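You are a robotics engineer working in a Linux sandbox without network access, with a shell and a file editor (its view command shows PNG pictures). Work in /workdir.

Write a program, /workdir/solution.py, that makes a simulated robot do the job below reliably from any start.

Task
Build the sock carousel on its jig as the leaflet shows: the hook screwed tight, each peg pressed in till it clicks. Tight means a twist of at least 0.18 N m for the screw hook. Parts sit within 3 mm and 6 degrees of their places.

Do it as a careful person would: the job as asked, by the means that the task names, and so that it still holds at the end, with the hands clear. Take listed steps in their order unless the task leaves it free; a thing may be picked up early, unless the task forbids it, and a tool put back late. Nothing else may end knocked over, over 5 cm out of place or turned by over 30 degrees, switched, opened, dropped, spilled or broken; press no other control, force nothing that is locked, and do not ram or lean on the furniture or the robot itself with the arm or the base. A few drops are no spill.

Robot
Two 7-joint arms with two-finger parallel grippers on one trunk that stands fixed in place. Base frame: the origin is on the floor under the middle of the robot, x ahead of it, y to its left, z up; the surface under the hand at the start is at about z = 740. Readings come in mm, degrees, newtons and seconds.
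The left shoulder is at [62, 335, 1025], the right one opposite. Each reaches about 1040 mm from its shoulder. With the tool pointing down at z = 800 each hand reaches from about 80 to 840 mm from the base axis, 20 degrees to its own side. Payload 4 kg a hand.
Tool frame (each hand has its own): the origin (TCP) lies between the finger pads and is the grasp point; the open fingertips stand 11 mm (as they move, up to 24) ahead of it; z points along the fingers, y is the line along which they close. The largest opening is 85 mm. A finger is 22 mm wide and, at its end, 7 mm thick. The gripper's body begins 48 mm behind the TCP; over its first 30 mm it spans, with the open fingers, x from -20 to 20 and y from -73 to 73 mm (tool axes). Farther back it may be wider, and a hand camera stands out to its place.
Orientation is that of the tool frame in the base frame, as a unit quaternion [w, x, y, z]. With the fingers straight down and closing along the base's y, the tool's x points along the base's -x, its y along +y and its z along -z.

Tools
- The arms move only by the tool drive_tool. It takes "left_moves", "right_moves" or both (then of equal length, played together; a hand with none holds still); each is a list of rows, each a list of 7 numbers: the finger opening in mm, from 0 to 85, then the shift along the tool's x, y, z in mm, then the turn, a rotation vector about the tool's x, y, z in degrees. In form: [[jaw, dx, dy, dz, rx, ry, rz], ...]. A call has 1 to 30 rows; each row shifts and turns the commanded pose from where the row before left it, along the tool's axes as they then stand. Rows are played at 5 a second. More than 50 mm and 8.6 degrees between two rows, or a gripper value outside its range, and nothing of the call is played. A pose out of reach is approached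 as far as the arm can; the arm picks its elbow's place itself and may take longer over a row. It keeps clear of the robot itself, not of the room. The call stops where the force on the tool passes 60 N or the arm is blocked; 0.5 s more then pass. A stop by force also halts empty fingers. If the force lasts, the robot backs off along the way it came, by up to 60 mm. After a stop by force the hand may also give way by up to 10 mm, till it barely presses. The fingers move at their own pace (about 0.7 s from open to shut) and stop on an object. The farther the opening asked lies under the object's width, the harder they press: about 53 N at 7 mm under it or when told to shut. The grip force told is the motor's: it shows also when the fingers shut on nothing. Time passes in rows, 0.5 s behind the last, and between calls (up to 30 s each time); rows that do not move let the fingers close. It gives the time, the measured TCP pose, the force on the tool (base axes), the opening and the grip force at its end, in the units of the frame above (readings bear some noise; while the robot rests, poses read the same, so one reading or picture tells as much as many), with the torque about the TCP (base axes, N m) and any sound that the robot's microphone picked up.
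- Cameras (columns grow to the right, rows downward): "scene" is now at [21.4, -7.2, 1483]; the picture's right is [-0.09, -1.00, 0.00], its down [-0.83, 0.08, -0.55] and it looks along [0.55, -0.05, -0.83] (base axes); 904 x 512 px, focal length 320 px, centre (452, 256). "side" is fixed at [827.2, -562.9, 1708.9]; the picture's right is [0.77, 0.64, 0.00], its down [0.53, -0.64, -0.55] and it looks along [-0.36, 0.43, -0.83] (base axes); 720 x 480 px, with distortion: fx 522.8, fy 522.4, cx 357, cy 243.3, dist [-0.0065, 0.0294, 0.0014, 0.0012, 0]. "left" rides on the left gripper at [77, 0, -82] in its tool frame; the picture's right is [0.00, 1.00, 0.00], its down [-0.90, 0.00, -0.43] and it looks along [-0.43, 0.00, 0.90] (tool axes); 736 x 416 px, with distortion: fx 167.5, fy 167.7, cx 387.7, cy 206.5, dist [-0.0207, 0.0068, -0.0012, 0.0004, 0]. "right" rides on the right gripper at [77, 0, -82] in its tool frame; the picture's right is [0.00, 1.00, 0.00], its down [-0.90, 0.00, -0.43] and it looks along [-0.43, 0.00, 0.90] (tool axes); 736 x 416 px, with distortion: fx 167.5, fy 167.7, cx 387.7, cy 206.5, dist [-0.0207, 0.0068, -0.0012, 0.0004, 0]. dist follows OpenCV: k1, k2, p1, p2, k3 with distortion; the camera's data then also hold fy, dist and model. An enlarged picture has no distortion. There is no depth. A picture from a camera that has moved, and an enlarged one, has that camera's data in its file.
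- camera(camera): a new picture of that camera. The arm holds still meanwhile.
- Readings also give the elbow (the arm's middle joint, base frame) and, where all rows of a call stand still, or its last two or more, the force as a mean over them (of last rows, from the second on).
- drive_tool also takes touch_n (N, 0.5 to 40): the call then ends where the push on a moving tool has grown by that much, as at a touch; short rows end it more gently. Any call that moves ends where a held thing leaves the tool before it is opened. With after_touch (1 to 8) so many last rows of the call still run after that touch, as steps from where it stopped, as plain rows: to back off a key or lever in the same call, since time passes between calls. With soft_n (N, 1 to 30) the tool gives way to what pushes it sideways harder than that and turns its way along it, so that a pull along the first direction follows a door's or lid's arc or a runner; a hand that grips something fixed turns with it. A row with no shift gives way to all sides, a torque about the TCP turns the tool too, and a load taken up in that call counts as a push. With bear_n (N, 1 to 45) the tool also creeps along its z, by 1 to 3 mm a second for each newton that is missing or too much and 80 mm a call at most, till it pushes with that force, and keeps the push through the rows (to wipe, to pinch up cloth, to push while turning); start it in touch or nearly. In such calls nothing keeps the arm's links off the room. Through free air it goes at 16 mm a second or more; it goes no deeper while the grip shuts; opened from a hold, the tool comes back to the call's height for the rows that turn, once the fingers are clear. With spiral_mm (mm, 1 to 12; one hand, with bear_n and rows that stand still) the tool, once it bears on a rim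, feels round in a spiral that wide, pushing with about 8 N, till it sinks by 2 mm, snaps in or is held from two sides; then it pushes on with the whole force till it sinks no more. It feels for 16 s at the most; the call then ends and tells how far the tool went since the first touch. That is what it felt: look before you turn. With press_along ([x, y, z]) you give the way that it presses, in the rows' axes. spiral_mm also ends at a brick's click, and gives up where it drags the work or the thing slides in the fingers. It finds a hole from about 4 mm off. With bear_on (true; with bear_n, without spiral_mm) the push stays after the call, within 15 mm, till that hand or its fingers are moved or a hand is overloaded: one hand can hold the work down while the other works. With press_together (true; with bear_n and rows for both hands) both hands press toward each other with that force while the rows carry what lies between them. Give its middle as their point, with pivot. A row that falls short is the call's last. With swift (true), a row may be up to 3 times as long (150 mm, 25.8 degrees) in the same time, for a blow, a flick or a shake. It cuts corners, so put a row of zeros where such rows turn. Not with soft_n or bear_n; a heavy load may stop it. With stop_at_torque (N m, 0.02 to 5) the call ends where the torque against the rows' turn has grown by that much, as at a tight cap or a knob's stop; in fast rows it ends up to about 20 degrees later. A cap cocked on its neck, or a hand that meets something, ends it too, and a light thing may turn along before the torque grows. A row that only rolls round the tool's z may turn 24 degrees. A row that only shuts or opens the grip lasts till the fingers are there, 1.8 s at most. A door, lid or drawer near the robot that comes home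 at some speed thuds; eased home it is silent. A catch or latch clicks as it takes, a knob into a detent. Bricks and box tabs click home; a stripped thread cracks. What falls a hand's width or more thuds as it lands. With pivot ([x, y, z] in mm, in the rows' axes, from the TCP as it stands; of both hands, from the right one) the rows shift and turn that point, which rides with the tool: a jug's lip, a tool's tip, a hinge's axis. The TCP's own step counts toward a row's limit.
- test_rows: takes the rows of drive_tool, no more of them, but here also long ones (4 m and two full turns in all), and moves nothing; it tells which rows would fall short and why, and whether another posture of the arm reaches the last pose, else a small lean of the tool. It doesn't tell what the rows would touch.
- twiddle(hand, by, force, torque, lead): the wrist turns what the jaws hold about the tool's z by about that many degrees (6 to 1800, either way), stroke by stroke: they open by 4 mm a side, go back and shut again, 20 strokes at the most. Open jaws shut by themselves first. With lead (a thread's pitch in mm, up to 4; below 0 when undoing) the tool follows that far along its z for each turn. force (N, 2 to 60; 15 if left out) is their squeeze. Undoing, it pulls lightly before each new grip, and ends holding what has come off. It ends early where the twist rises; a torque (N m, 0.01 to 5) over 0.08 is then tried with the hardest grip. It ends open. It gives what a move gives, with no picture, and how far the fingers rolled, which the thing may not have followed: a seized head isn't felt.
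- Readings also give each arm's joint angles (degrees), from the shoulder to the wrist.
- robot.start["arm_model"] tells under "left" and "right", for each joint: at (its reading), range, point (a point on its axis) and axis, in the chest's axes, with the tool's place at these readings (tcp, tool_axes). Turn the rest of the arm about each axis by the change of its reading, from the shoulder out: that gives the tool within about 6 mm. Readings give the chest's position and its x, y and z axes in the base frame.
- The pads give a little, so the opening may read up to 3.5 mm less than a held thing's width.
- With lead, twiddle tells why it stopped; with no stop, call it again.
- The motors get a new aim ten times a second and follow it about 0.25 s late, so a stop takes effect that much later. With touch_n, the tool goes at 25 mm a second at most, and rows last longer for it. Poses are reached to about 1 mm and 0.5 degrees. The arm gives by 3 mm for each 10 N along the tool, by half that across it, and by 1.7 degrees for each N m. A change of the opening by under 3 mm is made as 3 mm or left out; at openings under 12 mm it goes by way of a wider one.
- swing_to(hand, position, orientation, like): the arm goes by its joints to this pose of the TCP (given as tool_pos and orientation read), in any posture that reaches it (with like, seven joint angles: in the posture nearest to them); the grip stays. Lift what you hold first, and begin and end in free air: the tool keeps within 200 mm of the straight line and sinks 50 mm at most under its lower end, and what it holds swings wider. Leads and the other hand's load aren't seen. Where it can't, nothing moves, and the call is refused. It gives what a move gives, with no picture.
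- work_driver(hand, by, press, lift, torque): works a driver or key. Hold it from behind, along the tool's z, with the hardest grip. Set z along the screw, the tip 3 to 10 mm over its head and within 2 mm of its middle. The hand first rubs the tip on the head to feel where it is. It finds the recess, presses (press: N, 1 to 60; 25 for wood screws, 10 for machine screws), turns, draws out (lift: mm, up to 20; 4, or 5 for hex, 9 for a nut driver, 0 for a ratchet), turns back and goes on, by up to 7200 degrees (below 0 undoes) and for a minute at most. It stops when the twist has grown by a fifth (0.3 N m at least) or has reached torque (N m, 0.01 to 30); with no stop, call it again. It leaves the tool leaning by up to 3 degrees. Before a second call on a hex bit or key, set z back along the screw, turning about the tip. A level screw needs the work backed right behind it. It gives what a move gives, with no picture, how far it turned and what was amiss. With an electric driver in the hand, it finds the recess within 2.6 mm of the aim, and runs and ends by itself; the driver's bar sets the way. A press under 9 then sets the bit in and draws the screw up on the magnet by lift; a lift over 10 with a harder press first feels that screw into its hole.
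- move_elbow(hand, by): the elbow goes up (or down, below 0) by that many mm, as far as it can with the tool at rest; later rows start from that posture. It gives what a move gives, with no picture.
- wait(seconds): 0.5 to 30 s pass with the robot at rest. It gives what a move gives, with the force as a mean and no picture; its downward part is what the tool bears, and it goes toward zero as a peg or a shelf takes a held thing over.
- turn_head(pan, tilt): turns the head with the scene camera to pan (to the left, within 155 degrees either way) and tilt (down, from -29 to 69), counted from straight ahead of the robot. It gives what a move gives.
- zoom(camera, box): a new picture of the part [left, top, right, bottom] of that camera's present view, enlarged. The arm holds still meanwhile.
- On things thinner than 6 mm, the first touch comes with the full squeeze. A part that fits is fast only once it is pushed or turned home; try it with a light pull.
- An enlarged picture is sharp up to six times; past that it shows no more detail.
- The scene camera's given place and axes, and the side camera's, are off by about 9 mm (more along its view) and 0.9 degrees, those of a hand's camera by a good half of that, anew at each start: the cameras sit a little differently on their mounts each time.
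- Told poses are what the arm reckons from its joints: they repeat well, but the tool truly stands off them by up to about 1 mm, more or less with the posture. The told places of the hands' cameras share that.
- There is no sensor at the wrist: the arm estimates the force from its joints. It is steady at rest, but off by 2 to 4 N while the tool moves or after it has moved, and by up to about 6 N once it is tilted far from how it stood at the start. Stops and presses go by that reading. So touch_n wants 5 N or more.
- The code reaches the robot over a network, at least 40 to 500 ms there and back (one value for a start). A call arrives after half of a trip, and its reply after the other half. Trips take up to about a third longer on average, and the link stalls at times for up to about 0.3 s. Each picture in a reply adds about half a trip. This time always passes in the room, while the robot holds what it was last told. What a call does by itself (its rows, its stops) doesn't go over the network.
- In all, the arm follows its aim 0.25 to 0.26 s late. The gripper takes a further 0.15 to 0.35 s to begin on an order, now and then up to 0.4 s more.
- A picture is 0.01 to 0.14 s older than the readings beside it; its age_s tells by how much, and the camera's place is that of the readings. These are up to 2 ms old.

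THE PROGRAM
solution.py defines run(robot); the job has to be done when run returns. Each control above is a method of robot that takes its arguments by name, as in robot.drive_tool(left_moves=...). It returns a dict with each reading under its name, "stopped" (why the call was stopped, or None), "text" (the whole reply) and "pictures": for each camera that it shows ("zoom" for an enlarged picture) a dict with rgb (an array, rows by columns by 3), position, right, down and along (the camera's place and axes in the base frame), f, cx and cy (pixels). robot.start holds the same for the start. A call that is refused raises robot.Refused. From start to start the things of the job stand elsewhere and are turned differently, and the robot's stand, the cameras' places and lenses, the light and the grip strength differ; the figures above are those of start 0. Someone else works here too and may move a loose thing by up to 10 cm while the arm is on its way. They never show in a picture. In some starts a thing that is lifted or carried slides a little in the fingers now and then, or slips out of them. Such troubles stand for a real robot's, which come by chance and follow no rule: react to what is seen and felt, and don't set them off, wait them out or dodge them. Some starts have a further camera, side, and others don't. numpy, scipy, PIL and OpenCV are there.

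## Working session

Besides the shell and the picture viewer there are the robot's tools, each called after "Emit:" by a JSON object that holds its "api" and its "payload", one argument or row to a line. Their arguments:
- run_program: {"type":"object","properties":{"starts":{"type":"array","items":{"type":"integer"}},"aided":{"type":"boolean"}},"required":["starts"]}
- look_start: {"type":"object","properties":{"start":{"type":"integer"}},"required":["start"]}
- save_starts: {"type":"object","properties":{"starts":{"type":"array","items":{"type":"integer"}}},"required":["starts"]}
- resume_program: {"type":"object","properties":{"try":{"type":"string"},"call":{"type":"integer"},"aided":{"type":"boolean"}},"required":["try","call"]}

Start 0 reads:
t: 0.0
left_tool_pos: [540.3, 61.7, 1085.3]
left_orientation: [0.001, -0.001, 1.0, 0.0]
left_force: [0.1, -0.1, -0.1]
left_torque: [0.02, 0.01, -0.01]
left_finger_gap: 85.3
left_grasp_force: 0.0
left_joint angles: [20.1, 35.7, -20.6, 51.3, 11.9, 94.6, 143.8]
left_elbow: [291.1, 251.9, 1368.0]
right_tool_pos: [437.2, -322.7, 1048.7]
right_orientation: [0.0, 0.0, 1.0, 0.0]
right_force: [0.1, 0.0, 0.2]
right_torque: [0.02, 0.01, 0.0]
right_finger_gap: 85.3
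right_grasp_force: 0.0
right_joint angles: [-51.9, 38.0, -92.4, 93.3, 38.0, 88.9, 138.0]
right_elbow: [207.0, -536.9, 1360.1]
chest position: [-0.1, -0.1, 1024.9]
chest axes: [[1.0, 0.0004, 0.0], [-0.0004, 1.0, 0.0], [0.0, 0.0, 1.0]]
head pan, tilt: [-5.3, 56.4]
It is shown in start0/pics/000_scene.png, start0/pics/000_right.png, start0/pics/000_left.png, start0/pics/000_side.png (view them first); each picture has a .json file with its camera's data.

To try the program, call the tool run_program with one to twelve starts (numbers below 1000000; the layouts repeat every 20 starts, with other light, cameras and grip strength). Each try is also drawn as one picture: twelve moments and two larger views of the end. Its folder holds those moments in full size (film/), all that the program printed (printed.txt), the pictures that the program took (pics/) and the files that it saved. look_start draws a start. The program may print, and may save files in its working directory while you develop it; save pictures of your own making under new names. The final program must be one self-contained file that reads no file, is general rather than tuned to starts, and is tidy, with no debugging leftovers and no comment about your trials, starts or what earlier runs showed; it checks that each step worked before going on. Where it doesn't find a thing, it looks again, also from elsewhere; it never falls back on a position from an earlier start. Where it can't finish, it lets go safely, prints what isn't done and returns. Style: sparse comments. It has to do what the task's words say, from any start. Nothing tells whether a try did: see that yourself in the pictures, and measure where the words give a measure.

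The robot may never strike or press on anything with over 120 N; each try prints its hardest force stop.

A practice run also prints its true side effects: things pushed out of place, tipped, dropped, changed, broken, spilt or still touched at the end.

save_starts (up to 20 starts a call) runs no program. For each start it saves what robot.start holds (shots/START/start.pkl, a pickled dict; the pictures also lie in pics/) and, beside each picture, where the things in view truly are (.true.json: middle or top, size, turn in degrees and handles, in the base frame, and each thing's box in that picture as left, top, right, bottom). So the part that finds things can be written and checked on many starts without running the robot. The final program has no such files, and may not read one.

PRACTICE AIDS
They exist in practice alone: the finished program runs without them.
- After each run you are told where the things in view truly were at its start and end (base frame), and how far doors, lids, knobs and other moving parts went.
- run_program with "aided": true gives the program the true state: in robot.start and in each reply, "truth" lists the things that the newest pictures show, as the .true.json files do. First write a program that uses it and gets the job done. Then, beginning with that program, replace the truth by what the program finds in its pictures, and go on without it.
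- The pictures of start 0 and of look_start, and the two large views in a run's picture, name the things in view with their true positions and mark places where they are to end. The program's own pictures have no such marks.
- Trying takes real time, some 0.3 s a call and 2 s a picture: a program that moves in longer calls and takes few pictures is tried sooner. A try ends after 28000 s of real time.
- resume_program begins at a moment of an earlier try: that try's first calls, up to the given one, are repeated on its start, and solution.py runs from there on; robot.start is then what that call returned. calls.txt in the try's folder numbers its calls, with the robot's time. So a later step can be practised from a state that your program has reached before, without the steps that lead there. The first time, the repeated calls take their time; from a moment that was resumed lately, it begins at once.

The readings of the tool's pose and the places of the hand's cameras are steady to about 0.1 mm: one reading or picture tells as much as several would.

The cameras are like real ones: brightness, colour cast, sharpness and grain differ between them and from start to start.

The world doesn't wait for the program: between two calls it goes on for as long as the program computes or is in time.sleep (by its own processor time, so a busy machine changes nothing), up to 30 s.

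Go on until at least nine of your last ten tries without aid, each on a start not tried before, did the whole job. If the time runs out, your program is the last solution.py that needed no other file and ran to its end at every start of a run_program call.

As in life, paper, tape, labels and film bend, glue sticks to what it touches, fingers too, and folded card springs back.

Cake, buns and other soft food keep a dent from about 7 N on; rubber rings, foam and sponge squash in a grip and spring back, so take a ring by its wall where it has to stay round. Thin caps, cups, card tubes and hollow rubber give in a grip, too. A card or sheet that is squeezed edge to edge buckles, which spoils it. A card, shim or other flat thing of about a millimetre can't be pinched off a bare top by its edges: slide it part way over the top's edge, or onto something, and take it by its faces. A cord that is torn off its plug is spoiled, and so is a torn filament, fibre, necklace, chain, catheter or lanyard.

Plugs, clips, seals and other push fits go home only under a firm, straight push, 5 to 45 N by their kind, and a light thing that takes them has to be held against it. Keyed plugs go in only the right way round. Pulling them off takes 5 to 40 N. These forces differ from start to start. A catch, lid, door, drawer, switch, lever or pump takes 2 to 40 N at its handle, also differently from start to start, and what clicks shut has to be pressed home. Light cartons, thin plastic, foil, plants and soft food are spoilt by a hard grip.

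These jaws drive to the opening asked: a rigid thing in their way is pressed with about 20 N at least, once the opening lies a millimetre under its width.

```bash
cd /workdir; ls -laR . | head -50; for f in start0/pics/*.json; do echo $f; cat $f; echo; done; nproc; python3 -V
```

```text
.:
total 16
drwxr-xr-x  4 agent agent 4096 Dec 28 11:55 .
drwxr-xr-x 22 root  root  4096 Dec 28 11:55 ..
drwxr-xr-x  2 agent agent 4096 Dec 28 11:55 pics
drwxr-xr-x  3 agent agent 4096 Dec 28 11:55 start0

./pics:
total 8
drwxr-xr-x 2 agent agent 4096 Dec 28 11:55 .
drwxr-xr-x 4 agent agent 4096 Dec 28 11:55 ..

./start0:
total 12
drwxr-xr-x 3 agent agent 4096 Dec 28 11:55 .
drwxr-xr-x 4 agent agent 4096 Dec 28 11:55 ..
drwxr-xr-x 2 agent agent 4096 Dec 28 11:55 pics

./start0/pics:
total 1996
drwxr-xr-x 2 agent agent   4096 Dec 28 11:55 .
drwxr-xr-x 3 agent agent   4096 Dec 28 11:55 ..
-rw-r--r-- 1 agent agent    271 Jan  1  1970 000_left.json
-rw-r--r-- 1 agent agent 445183 Jan  1  1970 000_left.png
-rw-r--r-- 1 agent agent    271 Jan  1  1970 000_right.json
-rw-r--r-- 1 agent agent 448538 Jan  1  1970 000_right.png
-rw-r--r-- 1 agent agent    195 Jan  1  1970 000_scene.json
-rw-r--r-- 1 agent agent 598777 Jan  1  1970 000_scene.png
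-rw-r--r-- 1 agent agent    273 Jan  1  1970 000_side.json
-rw-r--r-- 1 agent agent 517413 Jan  1  1970 000_side.png
start0/pics/000_left.json
{"position": [463.4, 61.8, 1167.3], "right": [-0.0016, 1.0, 0.0004], "down": [0.9014, 0.0013, 0.4329], "along": [0.4329, 0.0011, -0.9014], "f": 167.5, "cx": 387.7, "cy": 206.5, "fy": 167.7, "dist": [-0.0207, 0.0068, -0.0012, 0.0004, 0], "model": "radial", "age_s": 0.032}
start0/pics/000_right.json
{"position": [360.2, -322.8, 1129.4], "right": [0.0001, 1.0, 0.0003], "down": [0.902, -0.0003, 0.4319], "along": [0.4319, 0.0002, -0.902], "f": 167.5, "cx": 387.7, "cy": 206.5, "fy": 167.7, "dist": [-0.0207, 0.0068, -0.0012, 0.0004, 0], "model": "radial", "age_s": 0.034}
start0/pics/000_scene.json
{"position": [21.4, -7.2, 1483.0], "right": [-0.0916, -0.9958, 0.0], "down": [-0.8296, 0.0763, -0.5532], "along": [0.5509, -0.0507, -0.8331], "f": 319.9, "cx": 452.0, "cy": 256.0, "age_s": 0.034}
start0/pics/000_side.json
{"position": [827.2, -562.9, 1708.9], "right": [0.7683, 0.6401, 0.0], "down": [0.5325, -0.6392, -0.5548], "along": [-0.3551, 0.4262, -0.832], "f": 522.8, "cx": 357.0, "cy": 243.3, "fy": 522.4, "dist": [-0.0065, 0.0294, 0.0014, 0.0012, 0], "model": "radial", "age_s": 0.071}
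2
Python 3.13.15
```

View /workdir/start0/pics/000_scene.png

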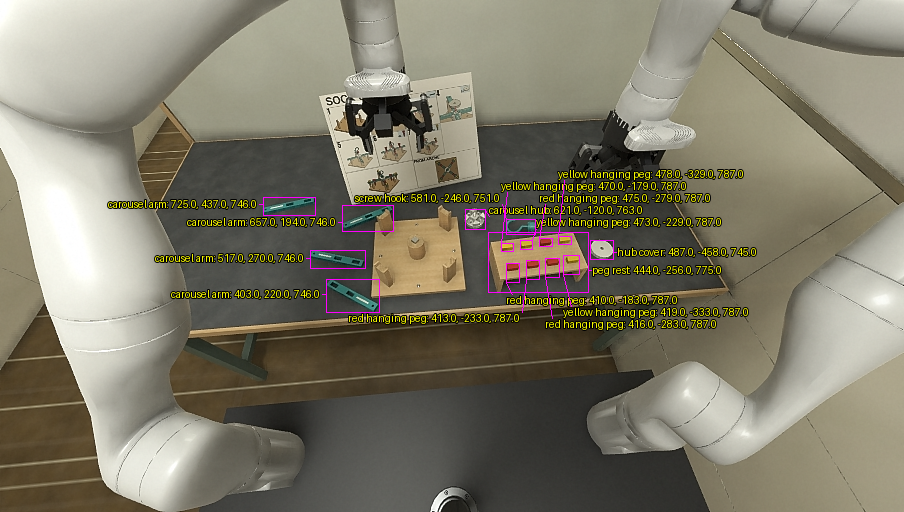

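View /workdir/start0/pics/000_right.png

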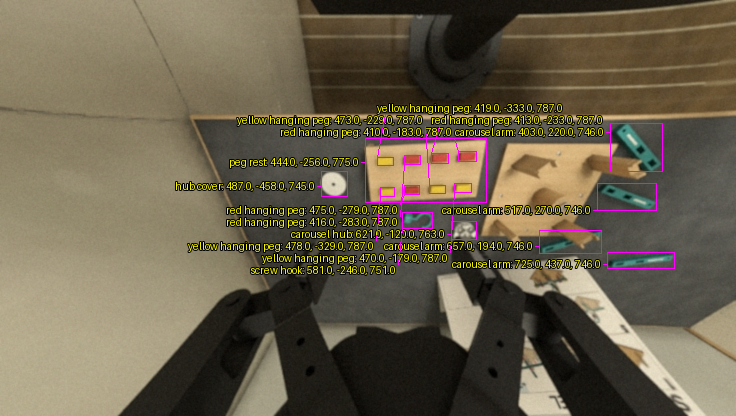

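View /workdir/start0/pics/000_left.png

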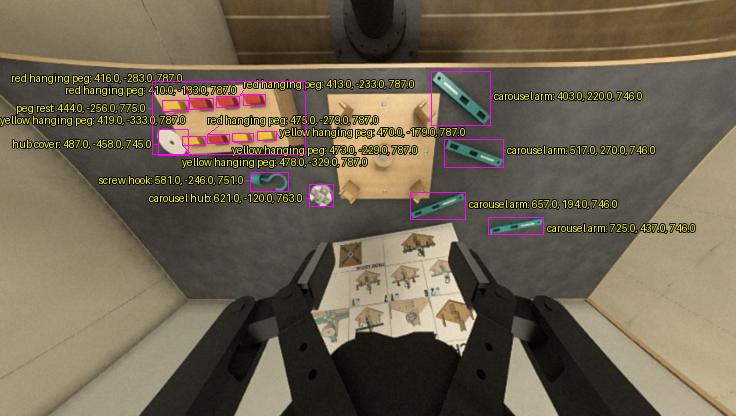

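View /workdir/start0/pics/000_side.png

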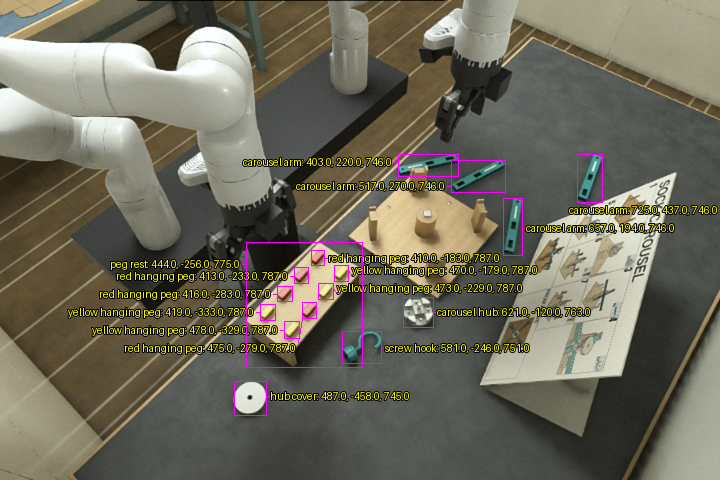

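Emit:
{"api": "save_starts", "payload": {
  "starts": [0,1,2,3,4,5,6,7,8,9,10,11,12,13,14,15,16,17,18,19]
}}

```text
shots/0: start.pkl, pics/000_scene.true.json, pics/000_right.true.json, pics/000_left.true.json, pics/000_side.true.json
shots/1: start.pkl, pics/000_scene.true.json, pics/000_right.true.json, pics/000_left.true.json, pics/000_side.true.json
shots/2: start.pkl, pics/000_scene.true.json, pics/000_right.true.json, pics/000_left.true.json, pics/000_side.true.json
shots/3: start.pkl, pics/000_scene.true.json, pics/000_right.true.json, pics/000_left.true.json, pics/000_side.true.json
shots/4: start.pkl, pics/000_scene.true.json, pics/000_right.true.json, pics/000_left.true.json, pics/000_side.true.json
shots/5: start.pkl, pics/000_scene.true.json, pics/000_right.true.json, pics/000_left.true.json, pics/000_side.true.json
shots/6: start.pkl, pics/000_scene.true.json, pics/000_right.true.json, pics/000_left.true.json, pics/000_side.true.json
shots/7: start.pkl, pics/000_scene.true.json, pics/000_right.true.json, pics/000_left.true.json, pics/000_side.true.json
shots/8: start.pkl, pics/000_scene.true.json, pics/000_right.true.json, pics/000_left.true.json, pics/000_side.true.json
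shots/9: start.pkl, pics/000_scene.true.json, pics/000_right.true.json, pics/000_left.true.json, pics/000_side.true.json
shots/10: start.pkl, pics/000_scene.true.json, pics/000_right.true.json, pics/000_left.true.json, pics/000_side.true.json
shots/11: start.pkl, pics/000_scene.true.json, pics/000_right.true.json, pics/000_left.true.json, pics/000_side.true.json
shots/12: start.pkl, pics/000_scene.true.json, pics/000_right.true.json, pics/000_left.true.json, pics/000_side.true.json
shots/13: start.pkl, pics/000_scene.true.json, pics/000_right.true.json, pics/000_left.true.json, pics/000_side.true.json
shots/14: start.pkl, pics/000_scene.true.json, pics/000_right.true.json, pics/000_left.true.json, pics/000_side.true.json
shots/15: start.pkl, pics/000_scene.true.json, pics/000_right.true.json, pics/000_left.true.json, pics/000_side.true.json
shots/16: start.pkl, pics/000_scene.true.json, pics/000_right.true.json, pics/000_left.true.json, pics/000_side.true.json
shots/17: start.pkl, pics/000_scene.true.json, pics/000_right.true.json, pics/000_left.true.json, pics/000_side.true.json
shots/18: start.pkl, pics/000_scene.true.json, pics/000_right.true.json, pics/000_left.true.json, pics/000_side.true.json
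shots/19: start.pkl, pics/000_scene.true.json, pics/000_right.true.json, pics/000_left.true.json, pics/000_side.true.json
```

Emit:
{"api": "look_start", "payload": {
  "start": 1
}}

```text
t: 0.0
left_tool_pos: [447.1, 106.7, 1114.1]
left_orientation: [0.0, 0.0, 1.0, 0.0]
left_force: [0.1, 0.0, 0.0]
left_torque: [0.0, 0.01, 0.0]
left_finger_gap: 85.2
left_grasp_force: 0.1
left_joint angles: [12.9, 20.4, -26.2, 71.0, 8.9, 90.4, 142.5]
left_elbow: [202.1, 304.1, 1420.0]
right_tool_pos: [469.9, -385.0, 1071.9]
right_orientation: [-0.001, 0.001, 1.0, -0.001]
right_force: [0.0, 0.1, 0.0]
right_torque: [-0.01, 0.01, 0.0]
right_finger_gap: 85.2
right_grasp_force: 0.1
right_joint angles: [34.6, 20.0, 60.4, 86.5, -17.3, 83.6, -153.9]
right_elbow: [187.8, -252.0, 1417.9]
chest position: [0.0, -0.0, 1024.8]
chest axes: [[1.0, 0.0, 0.0], [0.0, 1.0, 0.0], [0.0, 0.0, 1.0]]
head pan, tilt: [-4.6, 57.3]
pictures: runs/002_start1/pics/000_scene.png, runs/002_start1/pics/000_right.png, runs/002_start1/pics/000_left.png, runs/002_start1/pics/000_side.png
```

```bash
cd /workdir; ls shots/0 shots/0/pics; cat shots/0/pics/000_scene.true.json; echo; python3 -c "
import pickle
s=pickle.load(open('shots/0/start.pkl','rb'))
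for k,v in s.items():
    if k=='pictures':
        for c,p in v.items(): print(c,{a:(b if a!='rgb' else b.shape) for a,b in p.items()})
    else: print(k,':',v)
"; pip list 2>/dev/null; free -g
```

```text
shots/0:
pics
start.pkl

shots/0/pics:
000_left.json
000_left.png
000_left.true.json
000_right.json
000_right.png
000_right.true.json
000_scene.json
000_scene.png
000_scene.true.json
000_side.json
000_side.png
000_side.true.json
{"time_s": 0.0, "things": [{"name": "carousel hub", "centre": [621.0, -120.0, 763.0], "size": [58.0, 58.0, 46.0], "yaw": 48.0, "tilt": 0, "foot_top_z": [740.0, 786.0], "box": [465, 209, 485, 229]}, {"name": "carousel arm", "centre": [403.0, 220.0, 746.0], "size": [150.0, 20.0, 12.0], "yaw": 57.0, "tilt": 0, "foot_top_z": [740.0, 752.0], "box": [326, 279, 379, 312]}, {"name": "carousel arm", "centre": [657.0, 194.0, 746.0], "size": [150.0, 20.0, 12.0], "yaw": -67.0, "tilt": 0, "foot_top_z": [740.0, 752.0], "box": [342, 205, 393, 231]}, {"name": "carousel arm", "centre": [517.0, 270.0, 746.0], "size": [150.0, 20.0, 12.0], "yaw": -108.0, "tilt": 0, "foot_top_z": [740.0, 752.0], "box": [310, 250, 365, 268]}, {"name": "carousel arm", "centre": [725.0, 437.0, 746.0], "size": [150.0, 20.0, 12.0], "yaw": -78.0, "tilt": 0, "foot_top_z": [740.0, 752.0], "box": [263, 197, 315, 215]}, {"name": "hub cover", "centre": [487.0, -458.0, 745.0], "size": [58.0, 58.0, 10.0], "yaw": 24.0, "tilt": 0, "foot_top_z": [740.0, 750.0], "box": [590, 240, 613, 259]}, {"name": "red hanging peg", "centre": [410.0, -183.0, 787.0], "size": [28.0, 14.0, 74.0], "yaw": -87.0, "tilt": 0, "foot_top_z": [750.0, 824.0], "box": [506, 263, 519, 282]}, {"name": "yellow hanging peg", "centre": [473.0, -229.0, 787.0], "size": [28.0, 14.0, 74.0], "yaw": -87.0, "tilt": 0, "foot_top_z": [750.0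, 824.0], "box": [520, 240, 532, 249]}, {"name": "red hanging peg", "centre": [475.0, -279.0, 787.0], "size": [28.0, 14.0, 74.0], "yaw": -87.0, "tilt": 0, "foot_top_z": [750.0, 824.0], "box": [539, 238, 552, 246]}, {"name": "yellow hanging peg", "centre": [419.0, -333.0, 787.0], "size": [28.0, 14.0, 74.0], "yaw": -87.0, "tilt": 0, "foot_top_z": [750.0, 824.0], "box": [563, 255, 579, 274]}, {"name": "red hanging peg", "centre": [413.0, -233.0, 787.0], "size": [28.0, 14.0, 74.0], "yaw": -87.0, "tilt": 0, "foot_top_z": [750.0, 824.0], "box": [526, 260, 539, 279]}, {"name": "yellow hanging peg", "centre": [470.0, -179.0, 787.0], "size": [28.0, 14.0, 74.0], "yaw": -87.0, "tilt": 0, "foot_top_z": [750.0, 824.0], "box": [501, 243, 513, 251]}, {"name": "red hanging peg", "centre": [416.0, -283.0, 787.0], "size": [28.0, 14.0, 74.0], "yaw": -87.0, "tilt": 0, "foot_top_z": [750.0, 824.0], "box": [545, 258, 559, 277]}, {"name": "yellow hanging peg", "centre": [478.0, -329.0, 787.0], "size": [28.0, 14.0, 74.0], "yaw": -87.0, "tilt": 0, "foot_top_z": [750.0, 824.0], "box": [558, 236, 571, 244]}, {"name": "screw hook", "centre": [581.0, -246.0, 751.0], "size": [48.0, 28.0, 82.0], "yaw": 168.0, "tilt": 97, "foot_top_z": [726.0, 775.0], "box": [506, 219, 535, 234]}, {"name": "peg rest", "centre": [444.0, -256.0, 775.0], "size": [220.0, 110.0, 70.0], "yaw": -87.0, "tilt": 0, "foot_top_z": [740.0, 810.0], "box": [488, 232, 588, 292]}]}
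stopped : None
text : t: 0.0
left_tool_pos: [540.3, 61.7, 1085.3]
left_orientation: [0.001, -0.001, 1.0, 0.0]
left_force: [0.1, -0.1, -0.1]
left_torque: [0.02, 0.01, -0.01]
left_finger_gap: 85.3
left_grasp_force: 0.0
left_joint angles: [20.1, 35.7, -20.6, 51.3, 11.9, 94.6, 143.8]
left_elbow: [291.1, 251.9, 1368.0]
right_tool_pos: [437.2, -322.7, 1048.7]
right_orientation: [0.0, 0.0, 1.0, 0.0]
right_force: [0.1, 0.0, 0.2]
right_torque: [0.02, 0.01, 0.0]
right_finger_gap: 85.3
right_grasp_force: 0.0
right_joint angles: [-51.9, 38.0, -92.4, 93.3, 38.0, 88.9, 138.0]
right_elbow: [207.0, -536.9, 1360.1]
chest position: [-0.1, -0.1, 1024.9]
chest axes: [[1.0, 0.0004, 0.0], [-0.0004, 1.0, 0.0], [0.0, 0.0, 1.0]]
head pan, tilt: [-5.3, 56.4]
t : 0.0
left_tool_pos : [540.3, 61.7, 1085.3]
left_orientation : [0.001, -0.001, 1.0, 0.0]
left_force : [0.1, -0.1, -0.1]
left_torque : [0.02, 0.01, -0.01]
left_finger_gap : 85.3
left_grasp_force : 0.0
left_joint angles : [20.1, 35.7, -20.6, 51.3, 11.9, 94.6, 143.8]
left_elbow : [291.1, 251.9, 1368.0]
right_tool_pos : [437.2, -322.7, 1048.7]
right_orientation : [0.0, 0.0, 1.0, 0.0]
right_force : [0.1, 0.0, 0.2]
right_torque : [0.02, 0.01, 0.0]
right_finger_gap : 85.3
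right_grasp_force : 0.0
right_joint angles : [-51.9, 38.0, -92.4, 93.3, 38.0, 88.9, 138.0]
right_elbow : [207.0, -536.9, 1360.1]
chest position : [-0.1, -0.1, 1024.9]
chest axes : [[1.0, 0.0004, 0.0], [-0.0004, 1.0, 0.0], [0.0, 0.0, 1.0]]
head pan, tilt : [-5.3, 56.4]
scene {'position': array([  21.4,   -7.2, 1483. ]), 'right': array([-0.0916, -0.9958,  0.    ]), 'down': array([-0.8296,  0.0763, -0.5532]), 'along': array([ 0.5509, -0.0507, -0.8331]), 'f': 319.9, 'cx': 452.0, 'cy': 256.0, 'age_s': 0.034, 'rgb': (512, 904, 3)}
right {'position': array([ 360.2, -322.8, 1129.4]), 'right': array([1.e-04, 1.e+00, 3.e-04]), 'down': array([ 9.020e-01, -3.000e-04,  4.319e-01]), 'along': array([ 4.319e-01,  2.000e-04, -9.020e-01]), 'f': 167.5, 'cx': 387.7, 'cy': 206.5, 'fy': 167.7, 'dist': array([-0.0207,  0.0068, -0.0012,  0.0004,  0.    ]), 'model': 'radial', 'age_s': 0.034, 'rgb': (416, 736, 3)}
left {'position': array([ 463.4,   61.8, 1167.3]), 'right': array([-1.6e-03,  1.0e+00,  4.0e-04]), 'down': array([0.9014, 0.0013, 0.4329]), 'along': array([ 0.4329,  0.0011, -0.9014]), 'f': 167.5, 'cx': 387.7, 'cy': 206.5, 'fy': 167.7, 'dist': array([-0.0207,  0.0068, -0.0012,  0.0004,  0.    ]), 'model': 'radial', 'age_s': 0.032, 'rgb': (416, 736, 3)}
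side {'position': array([ 827.2, -562.9, 1708.9]), 'right': array([0.7683, 0.6401, 0.    ]), 'down': array([ 0.5325, -0.6392, -0.5548]), 'along': array([-0.3551,  0.4262, -0.832 ]), 'f': 522.8, 'cx': 357.0, 'cy': 243.3, 'fy': 522.4, 'dist': array([-0.0065,  0.0294,  0.0014,  0.0012,  0.    ]), 'model': 'radial', 'age_s': 0.071, 'rgb': (480, 720, 3)}
arm_model : {'left': {'at': [20.1, 35.69, -20.63, 51.3, 11.91, 94.63, 143.79], 'range': [[-175.0, 175.0], [-126.0, 126.0], [-175.0, 175.0], [2.0, 145.0], [-175.0, 175.0], [-117.0, 117.0], [-175.0, 175.0]], 'point': [[60.0, 330.0, -128.4], [61.8, 335.0, 0.0], [179.3, 298.9, 170.9], [290.8, 251.7, 343.0], [454.8, 124.3, 361.4], [540.0, 61.9, 370.1], [540.1, 61.7, 202.6]], 'axis': [[0.0, 0.0, -1.0], [0.3437, 0.9391, 0.0], [0.5479, -0.2005, 0.8122], [0.5904, 0.7805, -0.2056], [0.8051, -0.5874, 0.0818], [0.5894, 0.8078, 0.0002], [0.0011, -0.0005, -1.0]], 'slides': [False, False, False, False, False, False, False], 'tcp': [540.2, 61.6, 60.6], 'tool_axes': [[-1.0, -0.0016, -0.001], [-0.0016, 1.0, -0.0005], [0.0011, -0.0005, -1.0]]}, 'right': {'at': [-51.87, 37.97, -92.39, 93.27, 37.96, 88.91, 137.97], 'range': [[-175.0, 175.0], [-126.0, 126.0], [-175.0, 175.0], [2.0, 145.0], [-175.0, 175.0], [-117.0, 117.0], [-175.0, 175.0]], 'point': [[60.0, -330.0, -128.4], [55.8, -333.3, 0.0], [130.7, -439.1, 165.8], [207.3, -537.1, 335.6], [358.8, -393.9, 335.5], [437.4, -322.8, 333.4], [437.2, -322.8, 166.0]], 'axis': [[0.0, 0.0, 1.0], [0.7867, 0.6174, 0.0], [-0.3799, 0.484, -0.7883], [-0.5191, 0.5938, 0.6148], [-0.7428, -0.6693, 0.0193], [-0.6694, 0.7429, -0.0002], [0.0001, 0.0004, 1.0]], 'slides': [False, False, False, False, False, False, False], 'tcp': [437.2, -322.8, 23.9], 'tool_axes': [[-1.0, 0.0002, 0.0001], [0.0002, 1.0, -0.0004], [-0.0001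, -0.0004, -1.0]]}}
               total        used        free      shared  buff/cache   available
Mem:               3           0           3           0           0           3
Swap:              0           0           0
```

View /workdir/runs/002_start1/pics/000_scene.png

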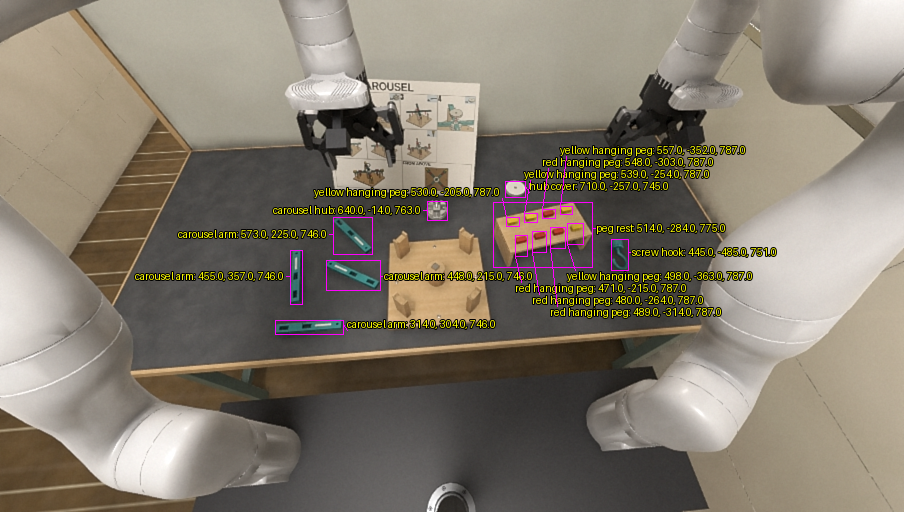

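```bash
cd /workdir; mkdir -p work; cat > work/mont.py <<'E'
import pickle, numpy as np, cv2
for part in range(2):
    ims=[]
    for i in range(part*10,part*10+10):
        s=pickle.load(open(f'shots/{i}/start.pkl','rb'))
        im=s['pictures']['scene']['rgb'][30:380,100:800].copy()
        cv2.putText(im,str(i),(10,30),0,1,(255,0,0),2)
        ims.append(im)
    m=np.vstack([np.hstack(ims[j*2:j*2+2]) for j in range(5)])
    cv2.imwrite(f'work/m{part}.png',m[:,:,::-1])
E
python3 work/mont.py
cat > solution.py <<'E'
import numpy as np
def run(robot):
    s=robot.start
    r=robot.drive_tool(left_moves=[[85,0,45,0,0,0,0]]*6)
    print(r['text']); print(r.keys(), r['pictures'].keys())
    r=robot.camera(camera='scene')
    r=robot.zoom(camera='scene',box=[310,60,500,210])
    print(r['text']); print({k:v for k,v in r['pictures']['zoom'].items() if k!='rgb'}, r['pictures']['zoom']['rgb'].shape)
    r=robot.zoom(camera='scene',box=[360,195,500,305])
    r=robot.zoom(camera='scene',box=[460,200,620,300])
    r=robot.zoom(camera='side',box=[470,160,690,440])
    r=robot.zoom(camera='side',box=[340,160,510,300])
    r=robot.zoom(camera='side',box=[395,290,445,335])
    r=robot.zoom(camera='side',box=[330,320,390,375])
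    r=robot.zoom(camera='side',box=[225,375,275,420])
    r=robot.zoom(camera='side',box=[490,190,540,260])
E
```

```text
(no output)
```

View /workdir/work/m0.png

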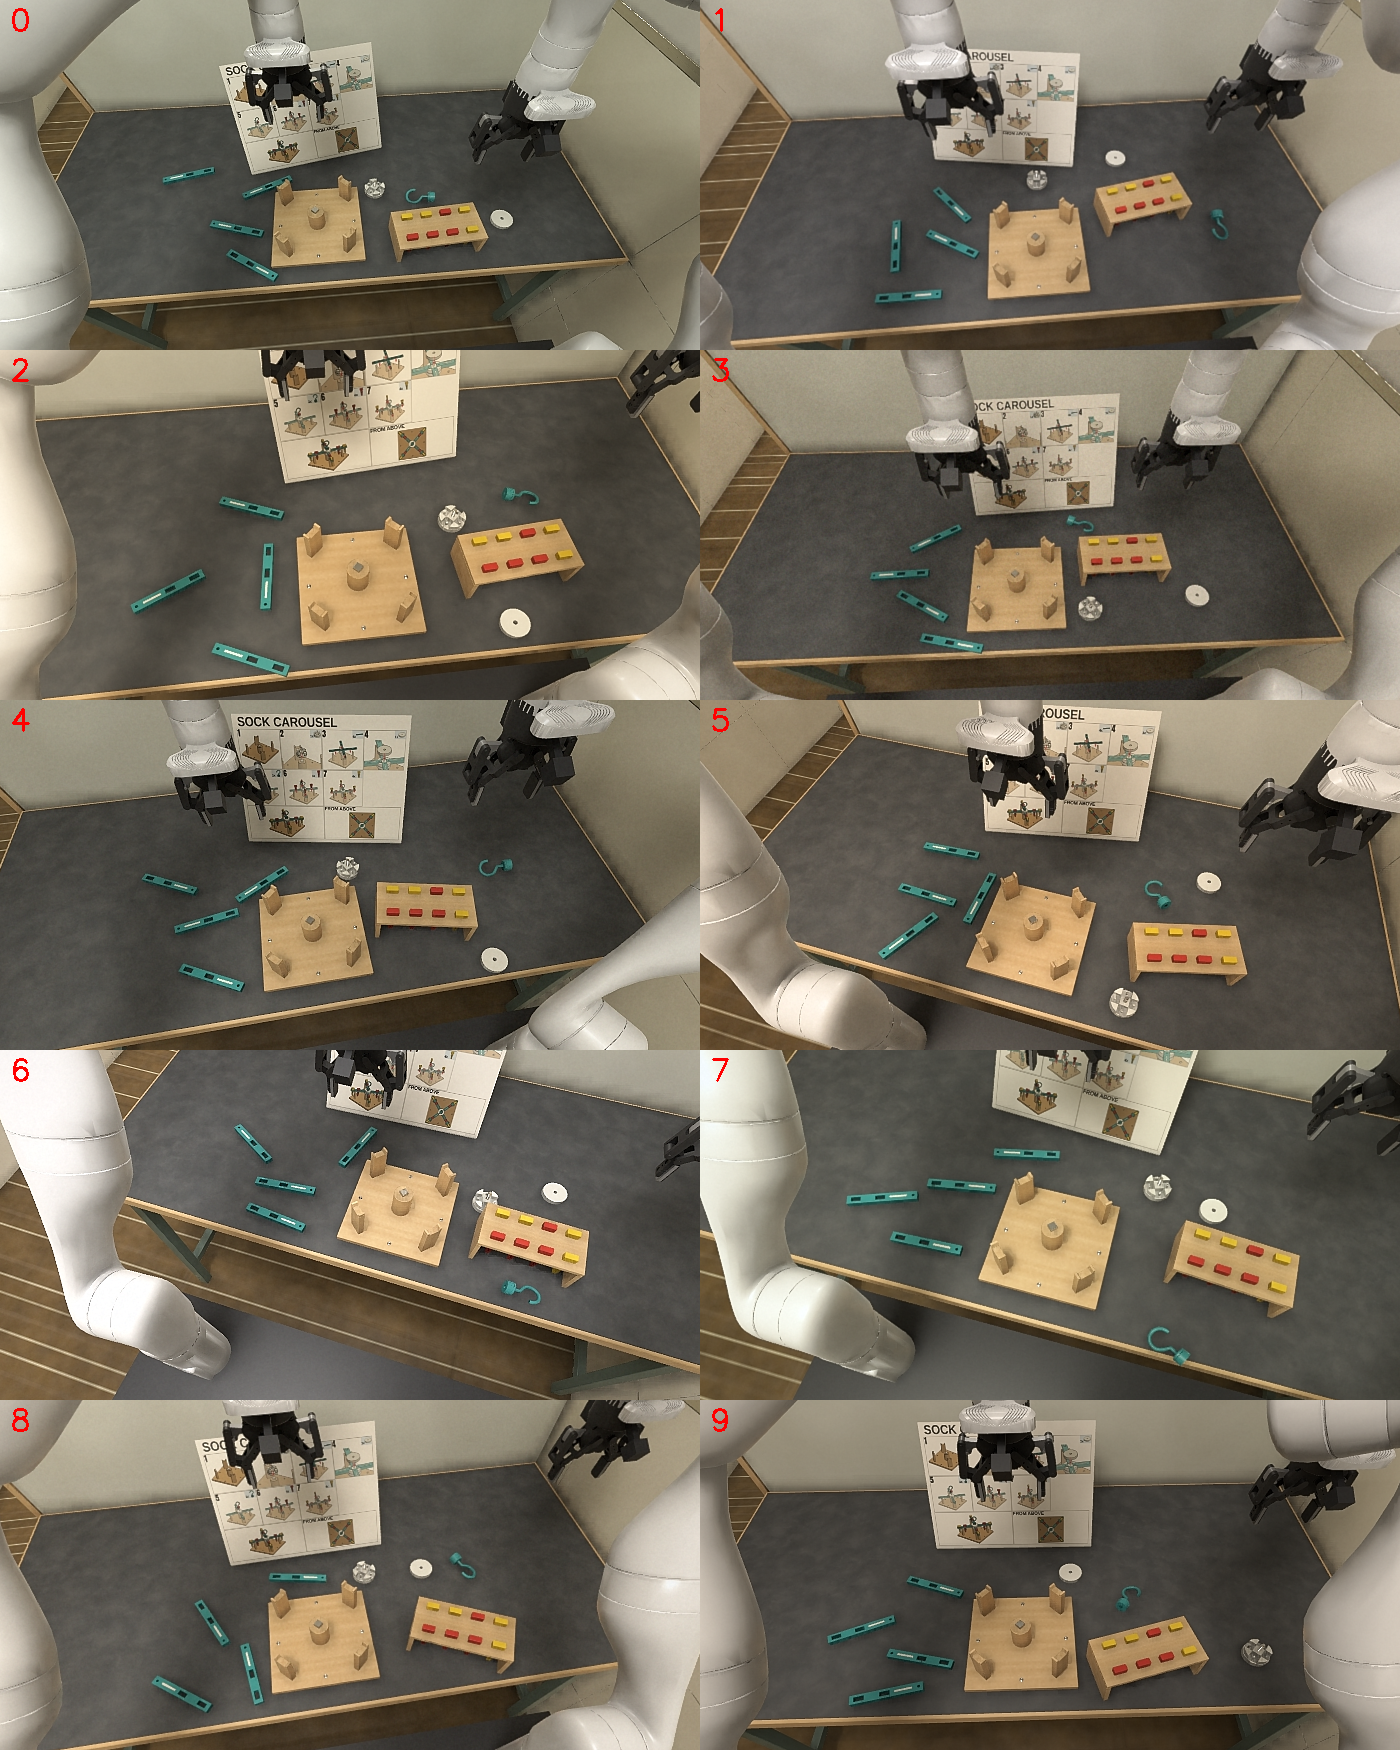

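View /workdir/work/m1.png

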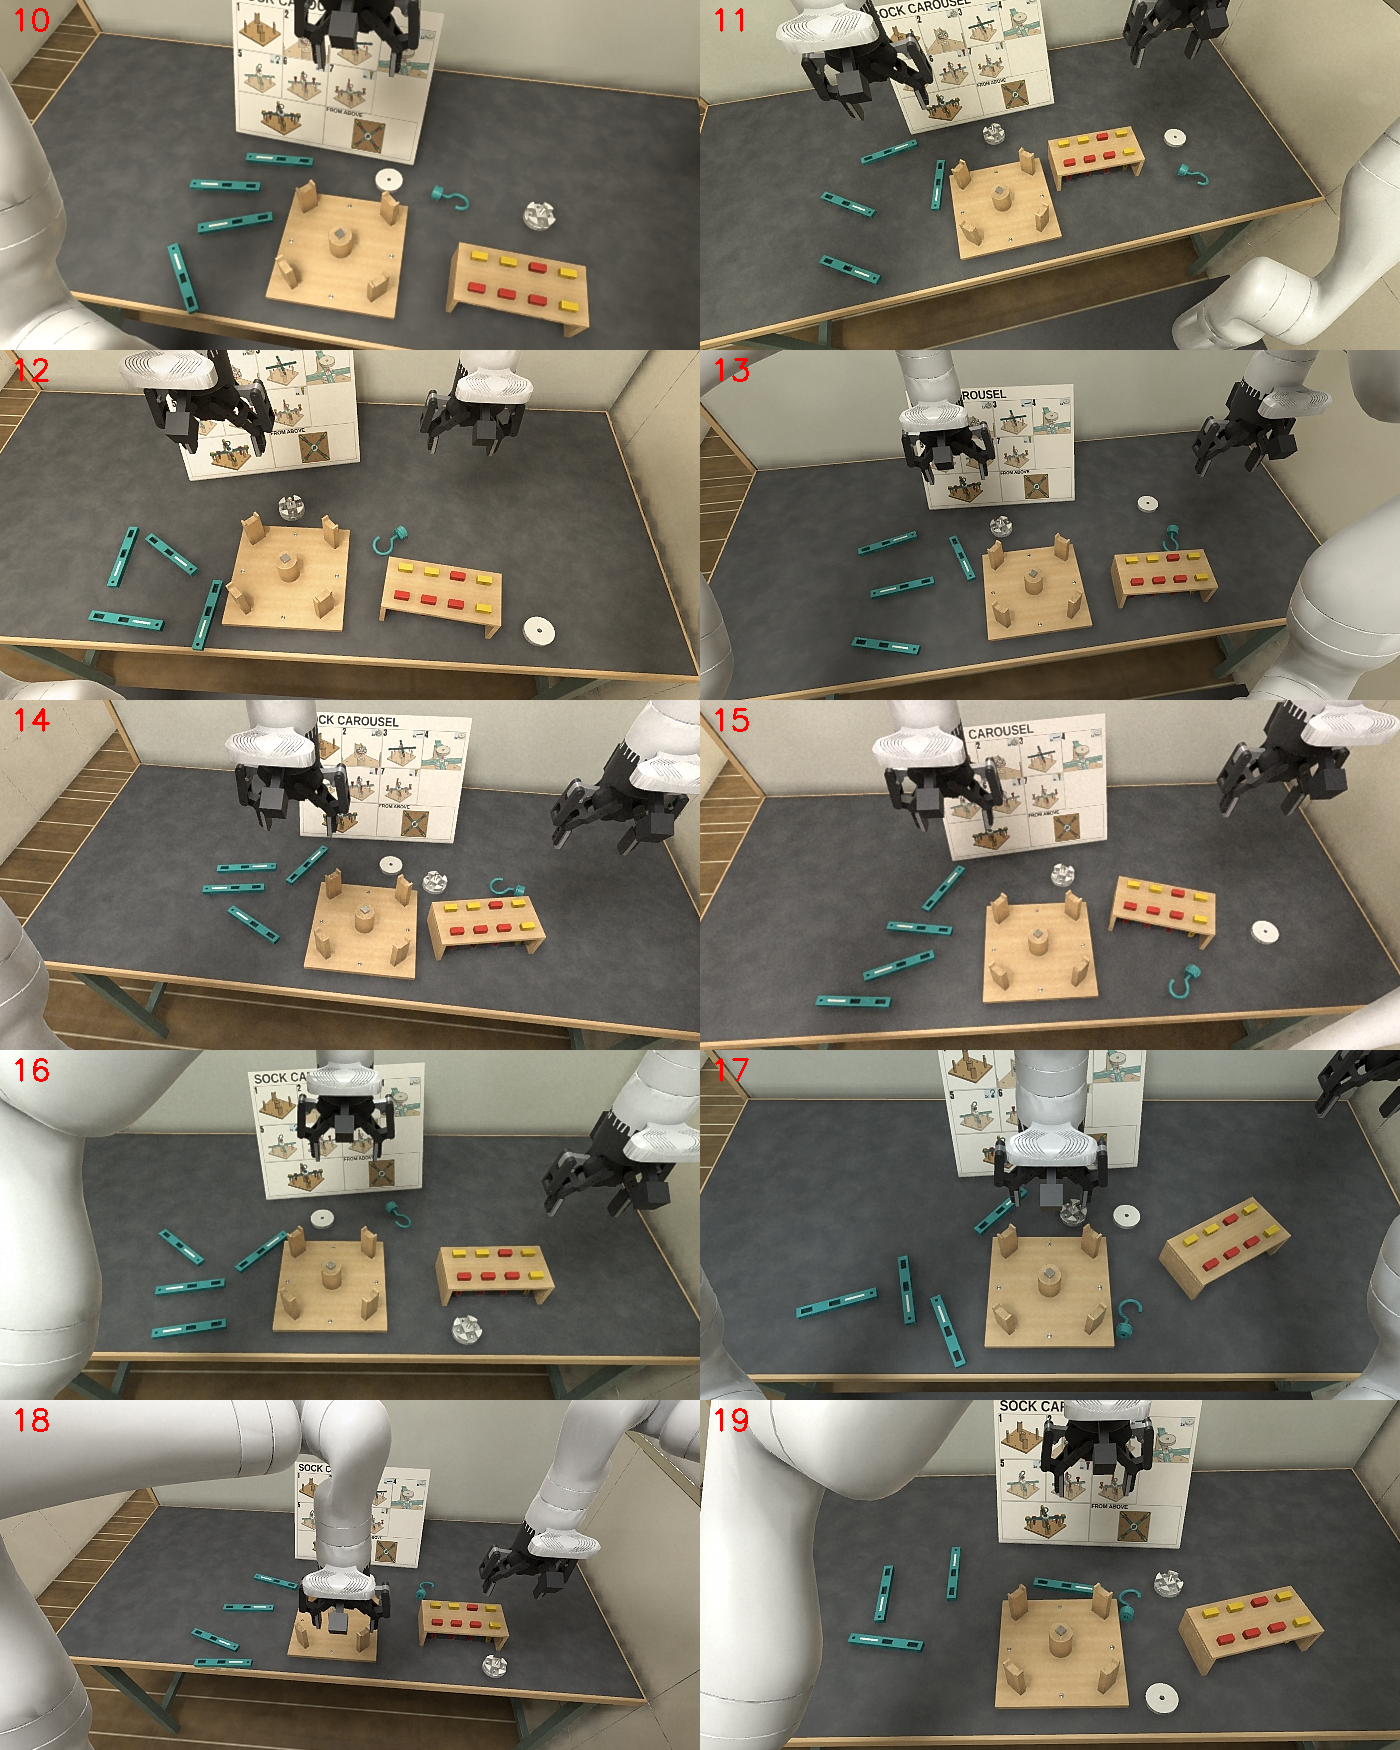

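Emit:
{"api": "run_program", "payload": {
  "starts": [0],
  "aided": true
}}

```text
start 0: the program ran to its end; ended at 7 s after 11 calls; force stops 0; side effects: none; picture: runs/003_start0/film.png
truly, at the start (base frame, mm): carousel hub middle [621.0, -120.0, 763.0], turned 48.0 degrees; carousel arm middle [403.0, 220.0, 746.0], turned 57.0 degrees; carousel arm middle [657.0, 194.0, 746.0], turned -67.0 degrees; carousel arm middle [517.0, 270.0, 746.0], turned -108.0 degrees; carousel arm middle [725.0, 437.0, 746.0], turned -78.0 degrees; hub cover middle [487.0, -458.0, 745.0], turned 24.0 degrees; red hanging peg middle [410.0, -183.0, 787.0], turned -87.0 degrees; yellow hanging peg middle [473.0, -229.0, 787.0], turned -87.0 degrees; red hanging peg middle [475.0, -279.0, 787.0], turned -87.0 degrees; yellow hanging peg middle [419.0, -333.0, 787.0], turned -87.0 degrees; red hanging peg middle [413.0, -233.0, 787.0], turned -87.0 degrees; yellow hanging peg middle [470.0, -179.0, 787.0], turned -87.0 degrees; red hanging peg middle [416.0, -283.0, 787.0], turned -87.0 degrees; yellow hanging peg middle [478.0, -329.0, 787.0], turned -87.0 degrees; screw hook middle [581.0, -246.0, 751.0], turned 168.0 degrees; peg rest middle [444.0, -256.0, 775.0], turned -87.0 degrees
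truly, at the end (base frame, mm): carousel hub middle [621.0, -120.0, 763.0], turned 48.0 degrees; carousel arm middle [403.0, 220.0, 746.0], turned 57.0 degrees; carousel arm middle [657.0, 194.0, 746.0], turned -67.0 degrees; carousel arm middle [517.0, 270.0, 746.0], turned -108.0 degrees; carousel arm middle [725.0, 437.0, 746.0], turned -78.0 degrees; hub cover middle [487.0, -458.0, 745.0], turned 24.0 degrees; red hanging peg middle [410.0, -183.0, 787.0], turned -87.0 degrees; yellow hanging peg middle [473.0, -229.0, 787.0], turned -87.0 degrees; red hanging peg middle [475.0, -279.0, 787.0], turned -87.0 degrees; yellow hanging peg middle [419.0, -333.0, 787.0], turned -87.0 degrees; red hanging peg middle [413.0, -233.0, 787.0], turned -87.0 degrees; yellow hanging peg middle [470.0, -179.0, 787.0], turned -87.0 degrees; red hanging peg middle [416.0, -283.0, 787.0], turned -87.0 degrees; yellow hanging peg middle [478.0, -329.0, 787.0], turned -87.0 degrees; screw hook middle [581.0, -246.0, 751.0], turned 168.0 degrees; peg rest middle [444.0, -256.0, 775.0], turned -87.0 degrees
t: 2.7
left_tool_pos: [540.8, 330.5, 1085.2]
left_orientation: [0.001, -0.001, 1.0, 0.0]
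left_force: [0.8, 0.6, -0.4]
left_torque: [-0.13, 0.08, 0.12]
left_finger_gap: 85.3
left_grasp_force: 0.0
left_joint angles: [-12.6, 24.8, -20.6, 69.1, 8.5, 87.4, 173.2]
left_elbow: [228.8, 374.0, 1408.0]
right_tool_pos: [437.2, -322.7, 1048.8]
right_orientation: [0.0, 0.0, 1.0, 0.0]
right_force: [0.0, -0.2, 0.1]
right_torque: [0.04, -0.02, 0.0]
right_finger_gap: 85.3
right_grasp_force: 0.0
right_joint angles: [-51.8, 38.0, -92.4, 93.2, 38.0, 88.9, 138.0]
right_elbow: [207.0, -536.9, 1360.1]
left joints allow a turn about the tool's z of: [0.0, -360.0]
chest position: [-0.1, -0.1, 1024.9]
chest axes: [[1.0, 0.0, 0.0], [0.0, 1.0, 0.0], [0.0, 0.0, 1.0]]
head pan, tilt: [-5.3, 56.4]
dict_keys(['stopped', 'text', 't', 'left_tool_pos', 'left_orientation', 'left_force', 'left_torque', 'left_finger_gap', 'left_grasp_force', 'left_joint angles', 'left_elbow', 'right_tool_pos', 'right_orientation', 'right_force', 'right_torque', 'right_finger_gap', 'right_grasp_force', 'right_joint angles', 'right_elbow', "left joints allow a turn about the tool's z of", 'chest position', 'chest axes', 'head pan, tilt', 'truth', 'pictures']) dict_keys([])
3.41 times; it has an f, cx and cy of its own
{'position': array([  21.4,   -7.2, 1483. ]), 'right': array([-0.092 , -0.9958,  0.    ]), 'down': array([-0.8295,  0.0766, -0.5532]), 'along': array([ 0.5508, -0.0509, -0.8331]), 'f': 1092.0, 'cx': 612.4, 'cy': 669.0, 'age_s': 0.026} (512, 904, 3)
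```

```bash
cd /workdir; ls runs/003_start0 runs/003_start0/pics; cat runs/003_start0/calls.txt
```

```text
runs/003_start0:
calls.txt
film
film.png
pics
printed.txt
solution.py

runs/003_start0/pics:
000_left.json
000_left.png
000_right.json
000_right.png
000_scene.json
000_scene.png
000_side.json
000_side.png
002_scene.json
002_scene.png
003_zoom.json
003_zoom.png
004_zoom.json
004_zoom.png
005_zoom.json
005_zoom.png
006_zoom.json
006_zoom.png
007_zoom.json
007_zoom.png
008_zoom.json
008_zoom.png
009_zoom.json
009_zoom.png
010_zoom.json
010_zoom.png
011_zoom.json
011_zoom.png
1 2.7 s drive_tool
2 2.9 s camera
3 3.3 s zoom
4 3.8 s zoom
5 4.2 s zoom
6 4.6 s zoom
7 5.0 s zoom
8 5.4 s zoom
9 5.8 s zoom
10 6.2 s zoom
11 6.6 s zoom
```

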